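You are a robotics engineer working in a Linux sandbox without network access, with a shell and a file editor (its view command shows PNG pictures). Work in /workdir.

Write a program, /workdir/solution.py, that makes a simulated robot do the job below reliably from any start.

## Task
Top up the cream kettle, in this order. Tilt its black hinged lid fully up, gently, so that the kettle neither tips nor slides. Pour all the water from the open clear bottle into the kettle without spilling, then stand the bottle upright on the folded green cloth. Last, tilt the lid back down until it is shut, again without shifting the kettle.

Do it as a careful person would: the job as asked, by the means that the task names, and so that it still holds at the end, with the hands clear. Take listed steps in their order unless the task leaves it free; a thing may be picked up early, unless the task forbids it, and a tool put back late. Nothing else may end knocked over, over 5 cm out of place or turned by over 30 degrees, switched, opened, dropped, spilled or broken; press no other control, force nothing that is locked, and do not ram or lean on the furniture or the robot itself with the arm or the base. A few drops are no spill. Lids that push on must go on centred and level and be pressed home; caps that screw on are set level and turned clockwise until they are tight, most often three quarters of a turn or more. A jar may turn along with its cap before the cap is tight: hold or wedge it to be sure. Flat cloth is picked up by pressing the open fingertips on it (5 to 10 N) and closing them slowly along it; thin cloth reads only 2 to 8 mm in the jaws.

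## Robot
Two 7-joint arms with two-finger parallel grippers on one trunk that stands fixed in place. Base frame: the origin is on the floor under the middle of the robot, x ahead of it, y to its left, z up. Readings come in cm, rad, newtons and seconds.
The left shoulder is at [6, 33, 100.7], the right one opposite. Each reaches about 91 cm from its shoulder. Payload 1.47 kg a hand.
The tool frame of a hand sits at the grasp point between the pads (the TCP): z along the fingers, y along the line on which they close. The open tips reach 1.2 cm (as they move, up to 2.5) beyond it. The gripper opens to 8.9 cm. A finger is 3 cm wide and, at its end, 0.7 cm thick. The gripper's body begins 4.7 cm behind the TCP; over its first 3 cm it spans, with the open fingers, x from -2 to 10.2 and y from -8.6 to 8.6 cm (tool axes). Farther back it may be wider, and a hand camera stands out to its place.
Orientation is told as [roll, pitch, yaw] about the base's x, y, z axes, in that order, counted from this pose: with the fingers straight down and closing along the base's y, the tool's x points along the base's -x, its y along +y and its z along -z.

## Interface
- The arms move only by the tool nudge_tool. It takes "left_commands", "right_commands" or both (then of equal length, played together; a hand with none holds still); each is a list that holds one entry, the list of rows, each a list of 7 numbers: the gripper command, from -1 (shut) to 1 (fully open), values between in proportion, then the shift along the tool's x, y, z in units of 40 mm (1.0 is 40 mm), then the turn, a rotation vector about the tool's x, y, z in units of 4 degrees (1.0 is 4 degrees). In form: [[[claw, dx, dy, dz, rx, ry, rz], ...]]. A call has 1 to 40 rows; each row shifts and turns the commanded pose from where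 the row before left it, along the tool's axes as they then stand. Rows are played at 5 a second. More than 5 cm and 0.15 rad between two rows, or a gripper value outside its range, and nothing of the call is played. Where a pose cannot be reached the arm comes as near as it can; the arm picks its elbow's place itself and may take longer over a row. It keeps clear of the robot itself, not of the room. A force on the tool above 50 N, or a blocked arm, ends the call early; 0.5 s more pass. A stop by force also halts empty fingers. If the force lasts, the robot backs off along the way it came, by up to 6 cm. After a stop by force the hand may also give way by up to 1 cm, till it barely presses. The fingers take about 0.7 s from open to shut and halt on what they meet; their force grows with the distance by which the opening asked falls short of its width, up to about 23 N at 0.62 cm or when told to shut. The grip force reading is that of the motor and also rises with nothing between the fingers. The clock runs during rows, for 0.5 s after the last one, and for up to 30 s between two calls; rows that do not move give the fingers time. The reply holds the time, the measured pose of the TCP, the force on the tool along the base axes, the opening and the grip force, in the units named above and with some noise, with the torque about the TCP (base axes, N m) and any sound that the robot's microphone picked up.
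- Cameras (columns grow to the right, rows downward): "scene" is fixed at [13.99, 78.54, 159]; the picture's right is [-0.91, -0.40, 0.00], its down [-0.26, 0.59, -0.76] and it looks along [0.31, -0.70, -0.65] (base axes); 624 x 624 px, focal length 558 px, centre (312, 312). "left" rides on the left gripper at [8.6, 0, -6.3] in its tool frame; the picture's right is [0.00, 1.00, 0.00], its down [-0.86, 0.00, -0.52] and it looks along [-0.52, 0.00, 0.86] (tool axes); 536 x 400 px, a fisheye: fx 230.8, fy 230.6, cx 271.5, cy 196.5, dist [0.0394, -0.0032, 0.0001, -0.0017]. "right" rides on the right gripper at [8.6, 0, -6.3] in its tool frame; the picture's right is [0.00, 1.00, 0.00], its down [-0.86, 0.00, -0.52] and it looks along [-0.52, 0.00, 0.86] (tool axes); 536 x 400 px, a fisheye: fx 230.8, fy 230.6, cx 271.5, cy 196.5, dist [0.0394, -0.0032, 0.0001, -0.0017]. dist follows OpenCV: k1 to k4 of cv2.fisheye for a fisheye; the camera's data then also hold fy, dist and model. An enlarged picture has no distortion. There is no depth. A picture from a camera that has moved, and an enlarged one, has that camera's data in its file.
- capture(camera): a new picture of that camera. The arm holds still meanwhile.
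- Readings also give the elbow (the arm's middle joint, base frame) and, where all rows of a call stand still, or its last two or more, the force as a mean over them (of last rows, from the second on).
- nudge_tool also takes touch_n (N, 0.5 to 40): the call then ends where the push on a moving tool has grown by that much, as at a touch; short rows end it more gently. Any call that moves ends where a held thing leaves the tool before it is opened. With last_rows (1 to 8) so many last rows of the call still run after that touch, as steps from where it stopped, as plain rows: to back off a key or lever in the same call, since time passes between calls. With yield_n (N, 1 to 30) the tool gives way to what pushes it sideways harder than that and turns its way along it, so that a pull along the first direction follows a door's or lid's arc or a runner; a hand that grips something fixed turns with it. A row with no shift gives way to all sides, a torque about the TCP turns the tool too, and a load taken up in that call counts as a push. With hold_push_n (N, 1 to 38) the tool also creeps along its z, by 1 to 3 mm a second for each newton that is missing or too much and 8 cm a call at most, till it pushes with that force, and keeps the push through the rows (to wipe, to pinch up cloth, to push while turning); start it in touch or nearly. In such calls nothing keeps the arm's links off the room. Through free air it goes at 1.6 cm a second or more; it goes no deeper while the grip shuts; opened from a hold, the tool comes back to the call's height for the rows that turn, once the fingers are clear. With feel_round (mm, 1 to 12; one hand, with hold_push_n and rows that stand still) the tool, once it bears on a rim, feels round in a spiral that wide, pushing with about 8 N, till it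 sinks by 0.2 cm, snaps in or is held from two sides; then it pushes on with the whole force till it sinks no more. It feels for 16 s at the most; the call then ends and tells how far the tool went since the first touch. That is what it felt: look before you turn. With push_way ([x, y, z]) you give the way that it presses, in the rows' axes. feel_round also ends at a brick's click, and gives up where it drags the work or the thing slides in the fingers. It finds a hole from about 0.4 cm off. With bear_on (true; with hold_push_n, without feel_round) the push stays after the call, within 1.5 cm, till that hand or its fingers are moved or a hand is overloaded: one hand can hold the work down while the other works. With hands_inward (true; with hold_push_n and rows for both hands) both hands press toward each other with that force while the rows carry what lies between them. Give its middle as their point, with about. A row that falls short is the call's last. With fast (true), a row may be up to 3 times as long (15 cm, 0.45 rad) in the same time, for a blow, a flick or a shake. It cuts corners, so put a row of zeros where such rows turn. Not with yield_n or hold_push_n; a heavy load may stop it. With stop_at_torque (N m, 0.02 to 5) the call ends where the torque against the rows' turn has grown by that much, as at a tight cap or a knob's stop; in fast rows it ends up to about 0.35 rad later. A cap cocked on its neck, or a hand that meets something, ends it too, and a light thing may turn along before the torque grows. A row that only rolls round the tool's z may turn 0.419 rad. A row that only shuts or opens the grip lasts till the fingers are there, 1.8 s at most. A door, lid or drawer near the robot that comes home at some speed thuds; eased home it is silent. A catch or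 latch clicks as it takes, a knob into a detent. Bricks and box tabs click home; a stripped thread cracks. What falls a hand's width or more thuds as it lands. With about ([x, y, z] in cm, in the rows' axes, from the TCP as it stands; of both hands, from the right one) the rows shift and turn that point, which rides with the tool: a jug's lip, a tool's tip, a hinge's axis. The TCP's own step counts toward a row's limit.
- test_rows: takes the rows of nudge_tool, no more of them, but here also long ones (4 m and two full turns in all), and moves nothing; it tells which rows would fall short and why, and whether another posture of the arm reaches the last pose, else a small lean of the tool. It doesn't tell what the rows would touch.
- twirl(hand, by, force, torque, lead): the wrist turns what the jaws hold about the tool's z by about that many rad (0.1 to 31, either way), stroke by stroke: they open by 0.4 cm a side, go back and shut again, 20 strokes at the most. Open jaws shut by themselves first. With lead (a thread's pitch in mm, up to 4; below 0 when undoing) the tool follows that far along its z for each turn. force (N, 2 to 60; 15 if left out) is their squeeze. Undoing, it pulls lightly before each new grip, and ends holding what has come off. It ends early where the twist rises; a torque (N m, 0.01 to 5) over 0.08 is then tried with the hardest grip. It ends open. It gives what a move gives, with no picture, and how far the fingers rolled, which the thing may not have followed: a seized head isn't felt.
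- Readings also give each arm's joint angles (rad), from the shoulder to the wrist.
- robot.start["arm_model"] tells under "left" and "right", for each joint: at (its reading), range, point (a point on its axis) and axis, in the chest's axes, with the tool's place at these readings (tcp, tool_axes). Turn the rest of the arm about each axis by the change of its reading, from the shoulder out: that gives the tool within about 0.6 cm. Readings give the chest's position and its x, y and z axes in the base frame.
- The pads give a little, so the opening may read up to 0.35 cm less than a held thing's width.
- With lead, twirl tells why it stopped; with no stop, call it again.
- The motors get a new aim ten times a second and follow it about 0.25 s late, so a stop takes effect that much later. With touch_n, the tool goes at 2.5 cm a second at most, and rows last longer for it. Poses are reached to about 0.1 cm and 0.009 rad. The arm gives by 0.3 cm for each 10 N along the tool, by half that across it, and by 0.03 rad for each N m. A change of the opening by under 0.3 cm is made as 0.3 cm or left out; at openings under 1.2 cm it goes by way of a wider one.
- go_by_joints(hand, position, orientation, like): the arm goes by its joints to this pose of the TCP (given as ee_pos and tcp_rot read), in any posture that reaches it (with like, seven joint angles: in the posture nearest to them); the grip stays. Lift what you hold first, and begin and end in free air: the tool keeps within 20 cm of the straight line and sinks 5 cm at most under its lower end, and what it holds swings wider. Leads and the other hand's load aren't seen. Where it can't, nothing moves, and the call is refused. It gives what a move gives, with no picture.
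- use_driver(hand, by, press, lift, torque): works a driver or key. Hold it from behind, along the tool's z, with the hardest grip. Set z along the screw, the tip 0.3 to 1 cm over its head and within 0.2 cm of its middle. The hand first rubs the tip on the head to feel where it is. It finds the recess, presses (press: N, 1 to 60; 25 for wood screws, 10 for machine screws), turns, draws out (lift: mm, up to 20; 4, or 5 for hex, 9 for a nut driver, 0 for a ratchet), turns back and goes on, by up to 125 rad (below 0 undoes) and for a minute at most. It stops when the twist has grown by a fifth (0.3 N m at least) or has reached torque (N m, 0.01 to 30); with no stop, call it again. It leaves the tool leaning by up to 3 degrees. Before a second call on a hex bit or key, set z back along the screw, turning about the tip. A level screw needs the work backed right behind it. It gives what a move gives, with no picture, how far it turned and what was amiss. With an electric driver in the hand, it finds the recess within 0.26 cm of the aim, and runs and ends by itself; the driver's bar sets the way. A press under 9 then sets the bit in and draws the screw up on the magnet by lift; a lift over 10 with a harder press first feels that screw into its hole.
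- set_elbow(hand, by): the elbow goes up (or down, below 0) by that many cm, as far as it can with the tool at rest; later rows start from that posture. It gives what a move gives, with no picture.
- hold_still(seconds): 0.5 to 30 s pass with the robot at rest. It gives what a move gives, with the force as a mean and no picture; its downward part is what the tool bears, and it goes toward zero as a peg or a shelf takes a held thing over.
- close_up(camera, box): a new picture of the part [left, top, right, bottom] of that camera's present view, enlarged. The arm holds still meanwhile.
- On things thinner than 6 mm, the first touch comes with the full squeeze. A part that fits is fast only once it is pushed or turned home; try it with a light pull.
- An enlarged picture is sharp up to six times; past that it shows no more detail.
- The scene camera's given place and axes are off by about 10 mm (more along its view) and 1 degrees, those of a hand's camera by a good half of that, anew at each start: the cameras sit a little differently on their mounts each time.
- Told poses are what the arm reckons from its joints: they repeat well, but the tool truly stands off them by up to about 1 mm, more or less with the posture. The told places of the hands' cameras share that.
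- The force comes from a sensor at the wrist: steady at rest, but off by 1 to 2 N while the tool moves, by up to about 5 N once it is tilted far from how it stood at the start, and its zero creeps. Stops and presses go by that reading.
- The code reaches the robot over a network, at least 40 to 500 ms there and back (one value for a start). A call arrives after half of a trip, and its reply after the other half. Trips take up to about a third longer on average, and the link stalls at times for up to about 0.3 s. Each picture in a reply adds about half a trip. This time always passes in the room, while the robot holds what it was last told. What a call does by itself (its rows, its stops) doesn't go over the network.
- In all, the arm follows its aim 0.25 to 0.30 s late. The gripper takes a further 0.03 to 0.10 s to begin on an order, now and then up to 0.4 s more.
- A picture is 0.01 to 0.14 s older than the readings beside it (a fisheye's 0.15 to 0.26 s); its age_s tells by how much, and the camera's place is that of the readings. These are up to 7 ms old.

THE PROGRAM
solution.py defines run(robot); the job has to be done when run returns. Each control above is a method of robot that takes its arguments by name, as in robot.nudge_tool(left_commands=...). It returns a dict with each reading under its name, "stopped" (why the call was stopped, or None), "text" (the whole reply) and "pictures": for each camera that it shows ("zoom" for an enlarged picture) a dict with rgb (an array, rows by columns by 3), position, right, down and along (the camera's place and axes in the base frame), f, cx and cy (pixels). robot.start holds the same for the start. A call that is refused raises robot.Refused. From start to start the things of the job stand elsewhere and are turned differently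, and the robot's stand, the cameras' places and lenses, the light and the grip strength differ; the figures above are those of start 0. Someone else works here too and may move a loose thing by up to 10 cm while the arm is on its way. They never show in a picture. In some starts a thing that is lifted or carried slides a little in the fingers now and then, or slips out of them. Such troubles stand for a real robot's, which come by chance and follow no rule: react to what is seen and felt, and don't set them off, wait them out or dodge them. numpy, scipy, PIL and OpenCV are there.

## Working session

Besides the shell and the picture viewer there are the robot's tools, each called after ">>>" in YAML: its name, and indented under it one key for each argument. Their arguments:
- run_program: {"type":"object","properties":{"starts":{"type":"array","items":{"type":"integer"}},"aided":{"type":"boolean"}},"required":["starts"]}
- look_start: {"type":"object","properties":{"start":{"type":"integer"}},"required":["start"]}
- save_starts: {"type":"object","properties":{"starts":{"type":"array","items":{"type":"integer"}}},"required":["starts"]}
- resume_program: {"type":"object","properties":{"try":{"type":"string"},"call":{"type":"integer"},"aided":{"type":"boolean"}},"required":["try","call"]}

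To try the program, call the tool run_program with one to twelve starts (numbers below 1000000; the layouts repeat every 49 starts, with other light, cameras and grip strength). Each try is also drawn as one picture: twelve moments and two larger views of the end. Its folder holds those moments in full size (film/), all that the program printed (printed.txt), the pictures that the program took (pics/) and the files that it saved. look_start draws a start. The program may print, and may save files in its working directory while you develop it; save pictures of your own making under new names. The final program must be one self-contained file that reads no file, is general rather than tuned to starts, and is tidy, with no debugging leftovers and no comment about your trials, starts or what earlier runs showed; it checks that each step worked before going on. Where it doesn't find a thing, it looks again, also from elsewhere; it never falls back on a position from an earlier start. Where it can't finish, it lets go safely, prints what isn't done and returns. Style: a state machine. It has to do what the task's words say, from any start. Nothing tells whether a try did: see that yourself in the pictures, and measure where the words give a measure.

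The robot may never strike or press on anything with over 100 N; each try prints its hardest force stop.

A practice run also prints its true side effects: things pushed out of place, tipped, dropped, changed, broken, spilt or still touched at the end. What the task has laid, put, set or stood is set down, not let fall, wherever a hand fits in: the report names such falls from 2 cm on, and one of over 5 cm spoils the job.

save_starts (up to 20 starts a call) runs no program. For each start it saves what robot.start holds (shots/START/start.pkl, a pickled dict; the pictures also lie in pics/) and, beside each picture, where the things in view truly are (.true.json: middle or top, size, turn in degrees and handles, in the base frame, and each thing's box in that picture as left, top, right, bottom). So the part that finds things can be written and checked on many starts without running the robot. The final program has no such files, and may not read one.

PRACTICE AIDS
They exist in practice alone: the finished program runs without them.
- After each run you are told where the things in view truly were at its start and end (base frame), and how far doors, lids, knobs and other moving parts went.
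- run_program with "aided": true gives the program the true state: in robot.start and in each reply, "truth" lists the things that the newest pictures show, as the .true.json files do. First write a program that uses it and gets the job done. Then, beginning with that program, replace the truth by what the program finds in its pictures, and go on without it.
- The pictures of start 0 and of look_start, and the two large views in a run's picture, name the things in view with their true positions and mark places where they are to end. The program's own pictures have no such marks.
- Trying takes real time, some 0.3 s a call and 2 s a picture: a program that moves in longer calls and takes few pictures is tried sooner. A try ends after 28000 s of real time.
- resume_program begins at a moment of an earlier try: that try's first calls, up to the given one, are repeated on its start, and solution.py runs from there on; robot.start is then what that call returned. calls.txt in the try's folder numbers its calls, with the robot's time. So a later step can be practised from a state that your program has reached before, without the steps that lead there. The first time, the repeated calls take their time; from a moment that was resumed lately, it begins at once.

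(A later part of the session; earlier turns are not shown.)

```bash
cd /workdir; cat > tab.py <<'E'
import pickle, json, numpy as np
def truth(s):
    T={}
    for c in ['scene','left','right']:
        for t in json.load(open(f'shots/{s}/pics/000_{c}.true.json'))['things']:
            T.setdefault(t['name'],dict(t,cams=[]))['cams'].append(c[0])
    return T
if __name__=='__main__':
  for s in range(60):
    T=truth(s); d=pickle.load(open(f'shots/{s}/start.pkl','rb'))
    k=T.get('kettle',{});b=T.get('water bottle',{});c=T.get('folded cleaning cloth',{});l=T.get('kettle lid',{})
    print(s,'K',k.get('centre'),k.get('size'),k.get('yaw'),''.join(k.get('cams',[])),'knob',l.get('handles'),l.get('shut_open'),'B',b.get('centre'),b.get('size'),''.join(b.get('cams',[])),'C',c.get('centre'),c.get('size'),c.get('yaw'),''.join(c.get('cams',[])), [n for n in T if n not in('kettle','water bottle','folded cleaning cloth','kettle lid')])
  for s in range(60):
    d=pickle.load(open(f'shots/{s}/start.pkl','rb'))
    print(s,d['left_ee_pos'],d['left_tcp_rot'],d['right_ee_pos'],d['right_tcp_rot'],d['chest position'],d['pictures']['scene']['position'],d['pictures']['scene']['along'],d['pictures']['scene']['f'],d['pictures']['left']['f'])
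E
python3 tab.py
```

```text
0 K [68.0, -13.8, 85.9] [21.9, 15.6, 19.6] 116.0 slr knob [[69.8, -17.6, 98.4]] [0.0, 82.0] B [48.3, 10.7, 86.6] [6.4, 6.4, 21.3] slr C [49.7, 36.2, 77.0] [16.1, 16.8, 2.0] -25.0 slr []
1 K [66.3, -28.0, 85.9] [21.9, 15.6, 19.6] -133.0 slr knob [[69.0, -24.9, 98.4]] [0.0, 82.0] B [50.9, 3.4, 86.6] [6.4, 6.4, 21.3] slr C [55.7, 37.4, 77.0] [16.1, 16.8, 2.0] 17.0 slr []
2 K [68.1, -32.1, 85.8] [21.9, 15.6, 19.6] 163.0 slr knob [[72.3, -33.4, 98.2]] [0.0, 82.0] B [60.4, 18.7, 86.6] [6.4, 6.4, 21.3] slr C [59.3, 45.7, 77.0] [16.1, 16.8, 2.0] -6.0 slr []
3 K [58.9, -31.2, 85.8] [21.9, 15.6, 19.6] 69.0 slr knob [[57.3, -35.3, 98.2]] [0.0, 82.0] B [66.6, 5.7, 86.6] [6.4, 6.4, 21.3] slr C [56.0, 39.8, 77.0] [16.1, 16.8, 2.0] -5.0 slr []
4 K [62.1, -20.5, 85.8] [21.9, 15.6, 19.6] 56.0 slr knob [[59.7, -24.2, 98.2]] [0.0, 82.0] B [58.6, 10.9, 86.6] [6.4, 6.4, 21.3] slr C [64.9, 37.2, 77.0] [16.1, 16.8, 2.0] -104.0 slr []
5 K [62.7, -31.0, 85.8] [21.9, 15.6, 19.6] -92.0 slr knob [[62.8, -26.6, 98.2]] [0.0, 82.0] B [55.2, 5.9, 86.6] [6.4, 6.4, 21.3] slr C [51.0, 42.0, 77.0] [16.1, 16.8, 2.0] -99.0 slr []
6 K [72.4, -42.6, 85.8] [21.9, 15.6, 19.6] 29.0 slr knob [[68.5, -44.7, 98.2]] [0.0, 82.0] B [74.7, 2.8, 86.6] [6.4, 6.4, 21.3] slr C [55.3, 23.9, 77.0] [16.1, 16.8, 2.0] -116.0 slr []
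7 K [53.6, -26.6, 85.8] [21.9, 15.6, 19.6] -172.0 slr knob [[58.0, -25.9, 98.2]] [0.0, 82.0] B [63.7, 3.2, 86.6] [6.4, 6.4, 21.3] slr C [53.6, 31.6, 77.0] [16.1, 16.8, 2.0] -6.0 slr ['lid']
8 K [67.4, -39.1, 85.8] [21.9, 15.6, 19.6] -110.0 slr knob [[68.9, -34.9, 98.2]] [0.0, 82.0] B [67.8, -1.8, 86.6] [6.4, 6.4, 21.3] slr C [70.8, 21.8, 77.0] [16.1, 16.8, 2.0] -72.0 slr []
9 K [68.4, -22.9, 85.8] [21.9, 15.6, 19.6] 89.0 slr knob [[68.4, -27.3, 98.2]] [0.0, 82.0] B [66.5, -3.3, 86.6] [6.4, 6.4, 21.3] slr C [58.8, 25.5, 77.0] [16.1, 16.8, 2.0] -45.0 slr []
10 K [68.2, -11.4, 85.8] [21.9, 15.6, 19.6] -72.0 slr knob [[66.8, -7.2, 98.2]] [0.0, 82.0] B [54.9, 9.3, 86.6] [6.4, 6.4, 21.3] slr C [56.4, 36.0, 77.0] [16.1, 16.8, 2.0] 100.0 slr []
11 K [69.4, -4.3, 85.8] [21.9, 15.6, 19.6] -73.0 slr knob [[68.1, -0.1, 98.2]] [0.0, 82.0] B [51.8, 10.2, 86.6] [6.4, 6.4, 21.3] slr C [65.5, 26.0, 77.0] [16.1, 16.8, 2.0] -108.0 slr []
12 K [68.9, -31.1, 85.8] [21.9, 15.6, 19.6] 150.0 slr knob [[72.7, -33.3, 98.2]] [0.0, 82.0] B [60.3, -9.2, 86.6] [6.4, 6.4, 21.3] slr C [67.3, 24.5, 77.0] [16.1, 16.8, 2.0] -89.0 slr ['lid']
13 K [53.1, -30.1, 85.8] [21.9, 15.6, 19.6] -148.0 slr knob [[56.9, -27.7, 98.2]] [0.0, 82.0] B [69.1, 10.3, 86.6] [6.4, 6.4, 21.3] slr C [51.6, 42.0, 77.0] [16.1, 16.8, 2.0] 33.0 slr ['lid']
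14 K [77.3, -19.5, 85.9] [21.9, 15.6, 19.6] 168.0 slr knob [[81.5, -20.2, 98.4]] [0.0, 82.0] B [57.4, -17.8, 86.6] [6.4, 6.4, 21.3] slr C [66.9, 15.4, 77.0] [16.1, 16.8, 2.0] 41.0 slr []
15 K [64.3, -8.2, 85.8] [21.9, 15.6, 19.6] -171.0 slr knob [[68.7, -7.5, 98.2]] [0.0, 82.0] B [70.6, 8.4, 86.6] [6.4, 6.4, 21.3] slr C [59.8, 32.5, 77.0] [16.1, 16.8, 2.0] -18.0 slr []
16 K [62.1, -36.0, 85.8] [21.9, 15.6, 19.6] 176.0 slr knob [[66.5, -36.3, 98.2]] [0.0, 82.0] B [67.3, -4.5, 86.6] [6.4, 6.4, 21.3] slr C [70.7, 21.2, 77.0] [16.1, 16.8, 2.0] 147.0 slr []
17 K [61.5, -37.6, 85.8] [21.9, 15.6, 19.6] -68.0 slr knob [[59.8, -33.5, 98.2]] [0.0, 82.0] B [52.9, 19.5, 86.6] [6.4, 6.4, 21.3] slr C [60.5, 42.8, 77.0] [16.1, 16.8, 2.0] -42.0 slr []
18 K [76.7, -25.2, 85.8] [21.9, 15.6, 19.6] -54.0 slr knob [[74.0, -21.6, 98.2]] [0.0, 82.0] B [55.3, 15.3, 86.6] [6.4, 6.4, 21.3] slr C [59.5, 44.3, 77.0] [16.1, 16.8, 2.0] 21.0 slr []
19 K [60.2, -40.9, 85.8] [21.9, 15.6, 19.6] -97.0 slr knob [[60.8, -36.5, 98.2]] [0.0, 82.0] B [69.6, 1.9, 86.6] [6.4, 6.4, 21.3] slr C [54.1, 44.6, 77.0] [16.1, 16.8, 2.0] -29.0 slr []
20 K [61.7, -29.7, 85.8] [21.9, 15.6, 19.6] -81.0 slr knob [[61.0, -25.3, 98.2]] [0.0, 82.0] B [50.2, 5.0, 86.6] [6.4, 6.4, 21.3] slr C [57.2, 22.7, 77.0] [16.1, 16.8, 2.0] -62.0 slr []
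21 K [72.0, -17.2, 85.9] [21.9, 15.6, 19.6] 176.0 slr knob [[76.0, -17.6, 98.5]] [0.0, 82.0] B [73.7, 18.5, 86.6] [6.4, 6.4, 21.3] slr C [61.4, 44.7, 77.0] [16.1, 16.8, 2.0] -22.0 slr []
22 K [73.8, -4.4, 85.8] [21.9, 15.6, 19.6] 163.0 slr knob [[78.0, -5.7, 98.2]] [0.0, 82.0] B [73.9, 23.8, 86.6] [6.4, 6.4, 21.3] slr C [57.0, 35.7, 77.0] [16.1, 16.8, 2.0] -7.0 slr []
23 K [73.5, -22.2, 85.9] [21.9, 15.6, 19.6] -137.0 slr knob [[76.4, -19.3, 98.5]] [0.0, 82.0] B [70.0, 21.4, 86.6] [6.4, 6.4, 21.3] slr C [55.8, 39.3, 77.0] [16.1, 16.8, 2.0] -128.0 slr []
24 K [67.5, -22.3, 85.9] [21.9, 15.6, 19.6] 177.0 slr knob [[71.6, -22.5, 98.5]] [0.0, 82.0] B [58.1, -5.1, 86.6] [6.4, 6.4, 21.3] slr C [54.3, 22.7, 77.0] [16.1, 16.8, 2.0] 178.0 slr []
25 K [59.0, -27.7, 85.8] [21.9, 15.6, 19.6] -20.0 slr knob [[54.9, -26.2, 98.2]] [0.0, 82.0] B [71.3, 3.4, 86.6] [6.4, 6.4, 21.3] slr C [56.3, 38.4, 77.0] [16.1, 16.8, 2.0] 24.0 slr []
26 K [73.7, -10.1, 85.8] [21.9, 15.6, 19.6] -109.0 slr knob [[75.1, -5.9, 98.2]] [0.0, 82.0] B [67.8, 10.1, 86.6] [6.4, 6.4, 21.3] slr C [63.9, 26.3, 77.0] [16.1, 16.8, 2.0] 179.0 slr []
27 K [66.4, -33.8, 85.8] [21.9, 15.6, 19.6] 40.0 slr knob [[63.0, -36.6, 98.2]] [0.0, 82.0] B [54.6, 10.5, 86.6] [6.4, 6.4, 21.3] slr C [56.3, 32.1, 77.0] [16.1, 16.8, 2.0] -1.0 slr []
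28 K [56.7, -27.7, 85.8] [21.9, 15.6, 19.6] -54.0 slr knob [[54.2, -24.1, 98.2]] [0.0, 82.0] B [63.9, 8.7, 86.6] [6.4, 6.4, 21.3] slr C [60.9, 35.3, 77.0] [16.1, 16.8, 2.0] -162.0 slr []
29 K [62.3, -26.3, 85.8] [21.9, 15.6, 19.6] 131.0 slr knob [[65.2, -29.7, 98.2]] [0.0, 82.0] B [63.4, 0.0, 86.6] [6.4, 6.4, 21.3] slr C [49.4, 25.0, 77.0] [16.1, 16.8, 2.0] -155.0 slr []
30 K [62.9, -19.4, 85.8] [21.9, 15.6, 19.6] 173.0 slr knob [[67.1, -20.0, 98.3]] [0.0, 82.0] B [60.5, 0.8, 86.6] [6.4, 6.4, 21.3] slr C [52.7, 18.3, 77.0] [16.1, 16.8, 2.0] -176.0 slr []
31 K [61.0, -28.4, 85.8] [21.9, 15.6, 19.6] -172.0 slr knob [[65.4, -27.8, 98.2]] [0.0, 82.0] B [77.9, -5.8, 86.6] [6.4, 6.4, 21.3] slr C [61.5, 36.2, 77.0] [16.1, 16.8, 2.0] 37.0 slr []
32 K [62.7, -16.9, 85.8] [21.9, 15.6, 19.6] 37.0 slr knob [[59.2, -19.6, 98.2]] [0.0, 82.0] B [64.6, 8.9, 86.6] [6.4, 6.4, 21.3] slr C [58.6, 28.6, 77.0] [16.1, 16.8, 2.0] 117.0 slr []
33 K [78.4, -22.3, 85.9] [21.9, 15.6, 19.6] -99.0 slr knob [[78.8, -17.8, 98.3]] [0.0, 82.0] B [77.3, 8.5, 86.6] [6.4, 6.4, 21.3] slr C [66.8, 44.0, 77.0] [16.1, 16.8, 2.0] -162.0 slr []
34 K [64.0, -26.8, 85.8] [21.9, 15.6, 19.6] 124.0 slr knob [[66.5, -30.5, 98.2]] [0.0, 82.0] B [56.2, 19.7, 86.6] [6.4, 6.4, 21.3] slr C [53.0, 36.6, 77.0] [16.1, 16.8, 2.0] 3.0 slr []
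35 K [66.0, -32.9, 85.8] [21.9, 15.6, 19.6] -139.0 slr knob [[69.4, -29.9, 98.2]] [0.0, 82.0] B [74.4, -0.4, 86.6] [6.4, 6.4, 21.3] slr C [54.8, 38.6, 77.0] [16.1, 16.8, 2.0] -33.0 slr []
36 K [70.8, -23.4, 85.8] [21.9, 15.6, 19.6] 136.0 slr knob [[74.0, -26.5, 98.2]] [0.0, 82.0] B [67.5, 4.5, 86.6] [6.4, 6.4, 21.3] slr C [62.0, 28.6, 77.0] [16.1, 16.8, 2.0] -139.0 slr []
37 K [67.8, -27.2, 85.8] [21.9, 15.6, 19.6] -100.0 slr knob [[68.6, -22.8, 98.2]] [0.0, 82.0] B [67.9, 0.3, 86.6] [6.4, 6.4, 21.3] slr C [70.7, 18.3, 77.0] [16.1, 16.8, 2.0] -166.0 slr []
38 K [64.2, -23.3, 85.8] [21.9, 15.6, 19.6] -26.0 slr knob [[60.2, -21.3, 98.2]] [0.0, 82.0] B [64.9, 1.1, 86.6] [6.4, 6.4, 21.3] slr C [51.1, 21.7, 77.0] [16.1, 16.8, 2.0] -86.0 slr []
39 K [59.5, -36.8, 85.8] [21.9, 15.6, 19.6] -49.0 slr knob [[56.6, -33.4, 98.2]] [0.0, 82.0] B [68.9, -0.6, 86.6] [6.4, 6.4, 21.3] slr C [52.7, 18.2, 77.0] [16.1, 16.8, 2.0] 76.0 slr []
40 K [70.7, -36.5, 85.8] [21.9, 15.6, 19.6] -12.0 slr knob [[66.3, -35.6, 98.2]] [0.0, 82.0] B [76.4, -7.7, 86.6] [6.4, 6.4, 21.3] slr C [64.8, 16.7, 77.0] [16.1, 16.8, 2.0] 178.0 slr []
41 K [61.5, -28.7, 85.8] [21.9, 15.6, 19.6] 34.0 slr knob [[57.8, -31.1, 98.2]] [0.0, 82.0] B [73.8, -2.2, 86.6] [6.4, 6.4, 21.3] slr C [60.7, 31.8, 77.0] [16.1, 16.8, 2.0] -139.0 slr []
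42 K [68.1, -18.8, 85.8] [21.9, 15.6, 19.6] -63.0 slr knob [[66.1, -14.9, 98.2]] [0.0, 82.0] B [51.1, 4.1, 86.6] [6.4, 6.4, 21.3] slr C [59.0, 21.0, 77.0] [16.1, 16.8, 2.0] -66.0 slr []
43 K [51.2, -14.2, 85.8] [21.9, 15.6, 19.6] 20.0 slr knob [[47.0, -15.6, 98.2]] [0.0, 82.0] B [57.7, 9.4, 86.6] [6.4, 6.4, 21.3] slr C [55.8, 53.5, 77.0] [16.1, 16.8, 2.0] -37.0 slr []
44 K [65.3, -25.7, 85.8] [21.9, 15.6, 19.6] -86.0 slr knob [[65.0, -21.3, 98.2]] [0.0, 82.0] B [63.6, -0.8, 86.6] [6.4, 6.4, 21.3] slr C [59.1, 15.8, 77.0] [16.1, 16.8, 2.0] 162.0 slr []
45 K [59.3, -31.4, 85.8] [21.9, 15.6, 19.6] -109.0 slr knob [[60.7, -27.2, 98.2]] [0.0, 82.0] B [63.7, 2.8, 86.6] [6.4, 6.4, 21.3] slr C [59.1, 26.6, 77.0] [16.1, 16.8, 2.0] 56.0 slr []
46 K [74.0, -22.2, 85.9] [21.9, 15.6, 19.6] -60.0 slr knob [[71.7, -18.3, 98.3]] [0.0, 82.0] B [68.5, -0.6, 86.6] [6.4, 6.4, 21.3] slr C [62.3, 39.8, 77.0] [16.1, 16.8, 2.0] -171.0 slr []
47 K [73.8, -23.6, 85.9] [21.9, 15.6, 19.6] 163.0 slr knob [[77.6, -25.0, 98.5]] [0.0, 82.0] B [62.9, 16.0, 86.6] [6.4, 6.4, 21.3] slr C [57.9, 38.9, 77.0] [16.1, 16.8, 2.0] 140.0 slr []
48 K [66.6, -28.6, 85.8] [21.9, 15.6, 19.6] -91.0 slr knob [[66.6, -24.2, 98.2]] [0.0, 82.0] B [72.6, -6.7, 86.6] [6.4, 6.4, 21.3] slr C [57.4, 13.4, 77.0] [16.1, 16.8, 2.0] 57.0 slr []
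49 K [68.0, -13.8, 85.9] [21.9, 15.6, 19.6] 116.0 slr knob [[69.8, -17.6, 98.4]] [0.0, 82.0] B [48.3, 10.7, 86.6] [6.4, 6.4, 21.3] slr C [49.7, 36.2, 77.0] [16.1, 16.8, 2.0] -25.0 slr []
50 K [66.3, -28.0, 85.9] [21.9, 15.6, 19.6] -133.0 slr knob [[69.0, -24.9, 98.4]] [0.0, 82.0] B [50.9, 3.4, 86.6] [6.4, 6.4, 21.3] slr C [55.7, 37.4, 77.0] [16.1, 16.8, 2.0] 17.0 slr []
51 K [68.1, -32.1, 85.8] [21.9, 15.6, 19.6] 162.0 slr knob [[72.3, -33.4, 98.2]] [0.0, 82.0] B [60.4, 18.7, 86.6] [6.4, 6.4, 21.3] slr C [59.3, 45.7, 77.0] [16.1, 16.8, 2.0] -6.0 slr []
52 K [58.9, -31.2, 85.8] [21.9, 15.6, 19.6] 69.0 slr knob [[57.3, -35.3, 98.2]] [0.0, 82.0] B [66.6, 5.7, 86.6] [6.4, 6.4, 21.3] slr C [56.0, 39.8, 77.0] [16.1, 16.8, 2.0] -5.0 slr []
53 K [62.1, -20.5, 85.8] [21.9, 15.6, 19.6] 56.0 slr knob [[59.7, -24.2, 98.2]] [0.0, 82.0] B [58.6, 10.9, 86.6] [6.4, 6.4, 21.3] slr C [64.9, 37.2, 77.0] [16.1, 16.8, 2.0] -104.0 slr []
54 K [62.7, -31.1, 85.8] [21.9, 15.6, 19.6] -92.0 slr knob [[62.8, -26.6, 98.2]] [0.0, 82.0] B [55.2, 5.9, 86.6] [6.4, 6.4, 21.3] slr C [51.0, 42.0, 77.0] [16.1, 16.8, 2.0] -99.0 slr []
55 K [72.4, -42.6, 85.8] [21.9, 15.6, 19.6] 29.0 slr knob [[68.5, -44.7, 98.2]] [0.0, 82.0] B [74.7, 2.8, 86.6] [6.4, 6.4, 21.3] slr C [55.3, 23.9, 77.0] [16.1, 16.8, 2.0] -116.0 slr []
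56 K [53.6, -26.6, 85.8] [21.9, 15.6, 19.6] -172.0 slr knob [[58.0, -25.9, 98.2]] [0.0, 82.0] B [63.7, 3.2, 86.6] [6.4, 6.4, 21.3] slr C [53.6, 31.6, 77.0] [16.1, 16.8, 2.0] -6.0 slr []
57 K [67.4, -39.1, 85.8] [21.9, 15.6, 19.6] -110.0 slr knob [[68.9, -34.9, 98.2]] [0.0, 82.0] B [67.8, -1.8, 86.6] [6.4, 6.4, 21.3] slr C [70.8, 21.8, 77.0] [16.1, 16.8, 2.0] -72.0 slr []
58 K [68.4, -22.9, 85.8] [21.9, 15.6, 19.6] 90.0 slr knob [[68.4, -27.3, 98.2]] [0.0, 82.0] B [66.5, -3.3, 86.6] [6.4, 6.4, 21.3] slr C [58.8, 25.5, 77.0] [16.1, 16.8, 2.0] -45.0 slr []
59 K [68.2, -11.4, 85.8] [21.9, 15.6, 19.6] -72.0 slr knob [[66.8, -7.2, 98.2]] [0.0, 82.0] B [54.9, 9.3, 86.6] [6.4, 6.4, 21.3] slr C [56.4, 36.0, 77.0] [16.1, 16.8, 2.0] 100.0 slr []
0 [36.74, 13.59, 120.6] [0.0, 0.0, 0.0] [26.54, -53.99, 128.1] [-0.001, -0.002, 0.0] [-0.01, 0.0, 100.71] [ 13.99  78.54 159.  ] [ 0.3075 -0.6951 -0.6498] 558.0 230.8
1 [38.35, 7.78, 120.6] [0.0, 0.0, 0.0] [28.53, -14.57, 130.76] [0.0, 0.0, 0.0] [-0.02, -0.0, 100.67] [ 51.71  71.31 173.14] [-0.0394 -0.6347 -0.7717] 515.1 230.8
2 [38.65, 6.37, 120.62] [-0.002, 0.002, 0.003] [31.29, -23.48, 126.92] [0.0, -0.002, 0.0] [-0.0, -0.0, 100.7] [ 61.37  27.8  199.9 ] [-0.087  -0.2269 -0.97  ] 551.5 230.8
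3 [46.13, 3.87, 123.1] [0.0, -0.001, 0.0] [26.3, -18.3, 129.38] [-0.002, 0.0, 0.002] [0.01, 0.01, 100.71] [ 24.39 -97.98 184.74] [ 0.2707  0.6682 -0.6929] 857.2 230.8
4 [36.95, 13.15, 120.57] [0.002, 0.0, 0.001] [25.1, -55.31, 127.63] [0.0, 0.0, 0.0] [-0.01, -0.0, 100.7] [  89.58 -114.66  181.13] [-0.3677  0.7262 -0.5809] 807.3 230.8
5 [38.55, 6.67, 120.55] [0.0, 0.0, -0.002] [34.24, -18.92, 124.09] [-0.002, -0.002, -0.003] [-0.01, -0.01, 100.7] [ 71.08 -69.16 161.91] [-0.2655  0.6376 -0.7231] 599.2 230.8
6 [32.03, -1.44, 120.52] [0.0, 0.002, 0.002] [34.31, -38.47, 126.07] [0.0, 0.0, 0.0] [-0.02, 0.01, 100.69] [ 87.72 -37.23 228.24] [-0.2215  0.1644 -0.9612] 701.4 230.8
7 [38.63, 6.69, 120.59] [0.0, 0.0, 0.0] [30.04, -25.13, 128.45] [-0.002, -0.002, -0.002] [-0.0, -0.02, 100.7] [ 72.02  -0.34 189.43] [-0.3156  0.001  -0.9489] 617.7 230.8
8 [45.91, 5.44, 125.94] [0.0, 0.0, 0.002] [30.74, -24.21, 128.6] [0.0, 0.0, 0.0] [-0.01, -0.0, 100.7] [ 41.26  49.34 171.96] [ 0.263  -0.5748 -0.7749] 531.6 230.8
9 [38.47, 7.17, 120.66] [-0.002, -0.002, -0.002] [34.19, -18.99, 127.53] [0.0, 0.0, -0.002] [-0.02, 0.01, 100.7] [ -13.07 -108.68  200.64] [ 0.4302  0.6523 -0.624 ] 857.2 230.8
10 [35.5, 16.53, 123.48] [0.0, 0.0, 0.0] [36.27, -14.73, 124.51] [0.001, 0.0, 0.0] [0.0, -0.01, 100.69] [ 79.46  13.32 186.56] [-0.346  -0.1083 -0.932 ] 633.3 230.8
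11 [33.63, 20.04, 127.69] [0.004, 0.0, 0.002] [30.16, -10.75, 126.81] [0.0, 0.0, 0.0] [-0.01, -0.01, 100.71] [ 44.15  10.99 184.98] [ 0.1332 -0.0404 -0.9903] 730.4 230.8
12 [49.21, 2.97, 120.6] [0.0, 0.0, 0.0] [24.94, -20.15, 133.41] [0.0, 0.0, 0.0] [-0.01, -0.01, 100.71] [ 61.51 -14.81 197.  ] [-0.024   0.0747 -0.9969] 558.7 230.8
13 [38.35, 8.15, 120.59] [0.0, 0.0, 0.002] [31.2, -23.6, 125.22] [0.0, -0.002, -0.002] [0.01, -0.01, 100.71] [ 60.37  10.26 200.74] [-0.1755 -0.0733 -0.9817] 526.1 230.8
14 [30.83, 8.64, 125.58] [0.0, 0.0, 0.0] [32.38, -22.0, 126.38] [0.0, 0.0, 0.0] [-0.02, 0.0, 100.7] [ 41.31  63.36 155.18] [ 0.1467 -0.7481 -0.6472] 588.3 230.8
15 [28.17, 15.27, 132.01] [0.0, 0.0, 0.0] [37.37, -11.55, 123.2] [0.0, -0.002, 0.002] [-0.01, 0.02, 100.69] [ 54.05 -43.75 166.53] [ 0.0148  0.6156 -0.7879] 807.0 230.8
16 [31.82, 3.83, 132.6] [0.0, 0.0, 0.0] [20.29, -58.69, 125.65] [0.0, 0.0, -0.001] [0.01, -0.01, 100.71] [ 68.04  -7.9  205.94] [-0.2347 -0.0605 -0.9702] 613.9 230.8
17 [37.95, 9.72, 120.65] [0.0, 0.0, 0.0] [22.55, -57.26, 129.98] [0.0, 0.0, 0.0] [0.01, -0.01, 100.68] [ 38.66 -97.26 157.17] [ 0.0662  0.825  -0.5612] 631.7 230.8
18 [38.04, 9.31, 123.14] [0.0, 0.0, 0.0] [34.26, -18.94, 124.08] [0.002, 0.0, -0.003] [0.0, -0.01, 100.69] [ 73.01 -27.71 194.73] [-0.149   0.2548 -0.9555] 492.3 230.8
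19 [39.05, 3.0, 127.63] [0.0, 0.0, 0.002] [30.46, -24.6, 128.04] [-0.002, -0.002, 0.0] [-0.0, -0.02, 100.7] [ 40.9  -88.52 153.05] [ 0.173   0.7965 -0.5794] 731.7 230.8
20 [37.97, 9.37, 120.6] [0.0, 0.0, -0.002] [33.72, -19.91, 125.4] [0.002, -0.002, 0.001] [-0.0, -0.02, 100.71] [ 66.4  -18.77 188.18] [-0.1673  0.1217 -0.9784] 610.5 230.8
21 [35.9, 15.75, 123.74] [-0.002, 0.002, -0.002] [27.2, -53.32, 124.4] [0.0, -0.002, 0.0] [-0.02, -0.03, 100.7] [ 81.5   17.78 207.38] [-0.3464 -0.1533 -0.9255] 616.9 230.8
22 [27.02, 17.3, 132.06] [0.002, 0.0, 0.003] [29.22, -51.03, 124.14] [-0.002, 0.0, 0.0] [-0.01, 0.0, 100.69] [ 81.89  22.21 201.33] [-0.3621 -0.2124 -0.9076] 618.6 230.8
23 [29.72, 11.84, 126.7] [0.0, 0.0, 0.0] [35.18, -17.26, 126.47] [0.001, 0.0, -0.002] [-0.0, -0.0, 100.7] [ 62.33  16.58 233.08] [-0.0408 -0.0948 -0.9947] 815.4 230.8
24 [38.78, 5.59, 124.7] [0.0, 0.0, 0.0] [32.14, -22.42, 123.56] [-0.002, 0.002, 0.0] [0.0, -0.01, 100.71] [ 74.57   0.36 185.35] [-0.3021 -0.0434 -0.9523] 669.9 230.8
25 [37.49, 11.38, 120.58] [0.0, 0.0, 0.0] [34.54, -18.48, 124.45] [-0.002, 0.002, -0.002] [-0.0, -0.01, 100.7] [ 69.39  11.6  196.07] [-0.2374 -0.0988 -0.9664] 541.0 230.8
26 [36.04, 15.31, 120.56] [0.0, 0.002, 0.0] [27.68, -52.79, 126.12] [0.0, 0.0, 0.0] [0.0, 0.02, 100.7] [ 66.65   9.66 202.07] [-0.2078 -0.2389 -0.9485] 535.2 230.8
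27 [46.22, 2.95, 123.11] [0.0, 0.0, 0.002] [29.16, -26.12, 126.25] [0.002, 0.0, 0.0] [0.0, 0.01, 100.7] [ 52.67  16.24 196.26] [-0.0069 -0.2011 -0.9796] 554.0 230.8
28 [37.11, 12.43, 120.6] [0.0, 0.0, 0.0] [31.05, -23.83, 128.86] [0.0, 0.0, 0.0] [0.0, 0.0, 100.69] [ 64.63 -67.73 163.34] [-0.2111  0.6297 -0.7476] 621.7 230.8
29 [39.04, 2.63, 128.96] [-0.002, 0.0, 0.0] [31.26, -23.6, 127.56] [0.0, 0.0, 0.0] [0.0, -0.01, 100.69] [ 50.87  53.09 175.38] [-0.0779 -0.5582 -0.8261] 566.4 230.8
30 [31.1, 7.76, 125.58] [-0.003, -0.002, -0.002] [28.55, -14.72, 131.32] [0.0, -0.001, -0.002] [-0.01, 0.0, 100.7] [ 61.91   4.9  186.57] [-0.2487 -0.1499 -0.9569] 638.2 230.8
31 [37.63, 10.86, 122.72] [0.0, 0.0, -0.002] [31.97, -22.56, 128.79] [0.002, -0.004, 0.0] [0.01, 0.01, 100.7] [ 86.94  82.42 146.9 ] [-0.3723 -0.7595 -0.5335] 581.0 230.8
32 [37.12, 12.46, 120.58] [0.0, 0.0, 0.0] [32.79, -21.35, 126.36] [0.004, -0.002, 0.0] [0.0, -0.01, 100.71] [ 12.58  90.25 178.25] [ 0.3564 -0.6688 -0.6524] 783.7 230.8
33 [30.3, 10.49, 129.28] [0.0, 0.0, 0.0] [36.24, -14.83, 125.83] [0.0, 0.002, 0.0] [0.01, 0.01, 100.67] [ 21.75  85.23 153.68] [ 0.4091 -0.6975 -0.5883] 556.9 230.8
34 [31.45, 5.98, 124.79] [0.0, 0.0, -0.002] [27.03, -17.18, 132.7] [0.0, 0.0, 0.0] [0.01, 0.01, 100.71] [ 48.25  23.32 198.2 ] [ 0.0054 -0.215  -0.9766] 575.0 230.8
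35 [31.23, 7.36, 125.89] [0.0, 0.002, 0.002] [30.22, -24.81, 130.04] [0.002, 0.0, 0.002] [-0.0, -0.01, 100.68] [ 13.38  76.17 155.5 ] [ 0.4269 -0.658  -0.6204] 525.6 230.8
36 [30.44, 10.21, 125.44] [0.002, 0.0, 0.003] [32.51, -21.77, 128.91] [0.002, -0.003, 0.0] [0.0, 0.01, 100.7] [ 73.06   0.6  192.71] [-0.2602 -0.0428 -0.9646] 608.1 230.8
37 [30.71, 9.37, 127.81] [0.002, -0.002, -0.002] [27.44, -16.51, 132.17] [0.0, 0.0, 0.0] [0.0, 0.01, 100.72] [ 80.14  61.45 155.56] [-0.3111 -0.7076 -0.6344] 539.5 230.8
38 [38.6, 6.95, 120.61] [0.0, 0.0, 0.0] [31.04, -23.87, 124.51] [0.002, 0.0, 0.0] [0.01, 0.03, 100.7] [ 50.63 -65.42 161.27] [ 0.0197  0.6876 -0.7259] 677.7 230.8
39 [31.99, -0.08, 120.61] [-0.002, 0.002, -0.004] [30.23, -24.91, 128.59] [0.0, -0.002, 0.0] [0.01, 0.02, 100.7] [ 35.06 -83.39 204.54] [ 0.192   0.5423 -0.818 ] 857.2 230.8
40 [46.25, 2.67, 124.08] [-0.002, -0.002, 0.0] [27.52, -27.82, 129.76] [0.0, 0.0, 0.0] [-0.01, -0.02, 100.69] [ 71.9   -8.12 191.97] [-0.2779 -0.0636 -0.9585] 577.8 230.8
41 [31.36, 6.48, 123.59] [0.0, 0.0, 0.0] [25.94, -18.91, 131.54] [-0.002, 0.002, -0.002] [0.02, -0.0, 100.7] [ 76.42  -7.89 193.94] [-0.2487  0.0799 -0.9653] 649.2 230.8
42 [30.58, 9.55, 127.94] [0.0, 0.0, 0.0] [32.75, -21.31, 127.63] [0.009, 0.002, 0.004] [0.01, 0.0, 100.68] [ 43.5  -60.16 163.42] [ 0.2009  0.6638 -0.7204] 709.1 230.8
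43 [29.66, 12.21, 126.61] [0.002, 0.0, 0.0] [36.27, -14.62, 120.59] [0.0, -0.002, 0.0] [0.01, 0.0, 100.68] [ 52.33   9.58 197.01] [-0.0974  0.0126 -0.9952] 478.4 230.8
44 [31.1, 7.71, 127.93] [0.002, 0.0, -0.001] [26.65, -17.88, 133.24] [-0.002, 0.0, -0.001] [0.02, -0.01, 100.7] [ 68.17  -7.54 188.86] [-0.2848 -0.0056 -0.9586] 687.2 230.8
45 [30.96, 8.26, 125.56] [0.002, 0.0, 0.002] [33.45, -20.5, 123.46] [-0.001, 0.0, 0.0] [-0.0, -0.01, 100.72] [ 58.82  63.16 165.26] [-0.1335 -0.668  -0.7321] 529.1 230.8
46 [36.88, 13.12, 124.37] [0.0, 0.003, 0.002] [34.06, -19.37, 125.21] [0.002, 0.0, 0.0] [0.0, 0.01, 100.69] [ 66.74   8.15 196.77] [-0.183  -0.0824 -0.9796] 525.1 230.8
47 [30.6, 9.46, 127.65] [0.0, 0.0, -0.002] [27.91, -15.75, 131.52] [-0.002, 0.002, -0.001] [0.0, 0.0, 100.7] [ 59.22  18.39 199.71] [-0.0274 -0.1406 -0.9897] 629.6 230.8
48 [38.04, 9.0, 120.62] [0.0, 0.001, 0.002] [26.45, -18.05, 132.52] [0.0, -0.002, 0.0] [-0.01, 0.0, 100.7] [ 77.72  -6.2  186.35] [-0.3798 -0.0656 -0.9227] 643.8 230.8
49 [30.8, 8.9, 127.68] [0.0, 0.0, 0.0] [30.1, -10.96, 130.57] [0.002, 0.0, 0.0] [-0.0, -0.01, 100.69] [ 13.71  67.85 163.92] [ 0.3393 -0.6129 -0.7136] 532.2 230.8
50 [38.67, 6.13, 120.61] [0.0, 0.0, 0.0] [31.26, -23.58, 126.54] [-0.002, -0.002, 0.0] [0.02, -0.01, 100.71] [ 53.23  74.41 168.65] [-0.0588 -0.6686 -0.7413] 513.7 230.8
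51 [31.69, 4.67, 127.52] [0.0, 0.0, 0.0] [27.42, -16.57, 132.71] [0.0, 0.0, 0.0] [-0.01, 0.0, 100.69] [ 63.92  22.08 203.93] [-0.118  -0.1857 -0.9755] 579.0 230.8
52 [38.93, 3.06, 129.44] [-0.002, -0.002, -0.003] [31.34, -23.53, 123.02] [0.0, 0.0, 0.0] [0.0, -0.01, 100.72] [ 41.01 -71.23 165.16] [ 0.1635  0.6927 -0.7025] 695.6 230.8
53 [37.98, 9.38, 120.62] [0.0, -0.002, 0.0] [26.88, -17.53, 131.02] [-0.002, 0.002, -0.002] [0.01, -0.01, 100.69] [ 65.43 -61.5  163.83] [-0.2247  0.6086 -0.761 ] 628.9 230.8
54 [38.73, 5.72, 120.61] [0.0, 0.0, 0.0] [33.13, -20.83, 127.11] [0.0, -0.002, 0.0] [-0.0, -0.01, 100.71] [ 68.53 -56.95 175.34] [-0.2359  0.4987 -0.834 ] 553.2 230.8
55 [32.0, -0.95, 120.59] [0.0, 0.0, 0.0] [19.48, -59.1, 129.39] [0.0, 0.0, 0.0] [-0.01, -0.02, 100.69] [ 77.44  10.1  204.3 ] [-0.3364 -0.287  -0.8969] 524.1 230.8
56 [38.19, 8.57, 122.76] [0.0, 0.0, 0.0] [26.15, -18.39, 130.5] [-0.002, 0.0, 0.0] [-0.01, -0.01, 100.74] [ 58.89   3.01 193.47] [-0.2084 -0.038  -0.9773] 596.5 230.8
57 [31.89, 2.67, 126.83] [0.0, 0.001, -0.002] [28.09, -27.24, 129.27] [0.0, 0.0, 0.0] [-0.02, 0.01, 100.67] [ 66.69  89.09 182.82] [-0.1043 -0.7341 -0.671 ] 728.8 230.8
58 [30.82, 8.87, 125.86] [0.0, 0.0, 0.002] [33.39, -20.43, 126.83] [0.0, 0.0, 0.0] [-0.0, -0.01, 100.68] [ 17.81 -64.29 147.31] [ 0.4759  0.7068 -0.5233] 614.6 230.8
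59 [28.71, 14.29, 127.62] [0.0, 0.0, 0.0] [27.89, -52.52, 125.13] [0.0, 0.0, 0.0] [0.01, 0.01, 100.7] [ 56.55   6.99 205.65] [-0.0281  0.0141 -0.9995] 841.7 230.8
```

```bash
cd /workdir; mkdir -p view; cat > mont.py <<'E'
import sys, cv2, numpy as np
def mont(files,out,cols=4,scale=1.0,labels=None):
    ims=[cv2.imread(f) if isinstance(f,str) else f for f in files]
    ims=[cv2.resize(i,None,fx=scale,fy=scale,interpolation=cv2.INTER_AREA if scale<1 else cv2.INTER_CUBIC) for i in ims]
    h=max(i.shape[0] for i in ims);w=max(i.shape[1] for i in ims)
    rows=(len(ims)+cols-1)//cols
    M=np.zeros((rows*h,cols*w,3),np.uint8)
    for n,i in enumerate(ims):
        if labels: i=i.copy(); cv2.putText(i,str(labels[n]),(5,20),0,0.6,(0,255,255),2)
        M[n//cols*h:n//cols*h+i.shape[0],n%cols*w:n%cols*w+i.shape[1]]=i
    cv2.imwrite(out,M)
E
python3 -c "
from mont import *
mont([f'shots/{s}/pics/000_scene.png' for s in range(1,13)],'view/s1.png',4,0.75,list(range(1,13)))
mont([f'shots/{s}/pics/000_left.png' for s in range(1,13)],'view/l1.png',4,0.9,list(range(1,13)))
"
```

```text
(no output)
```

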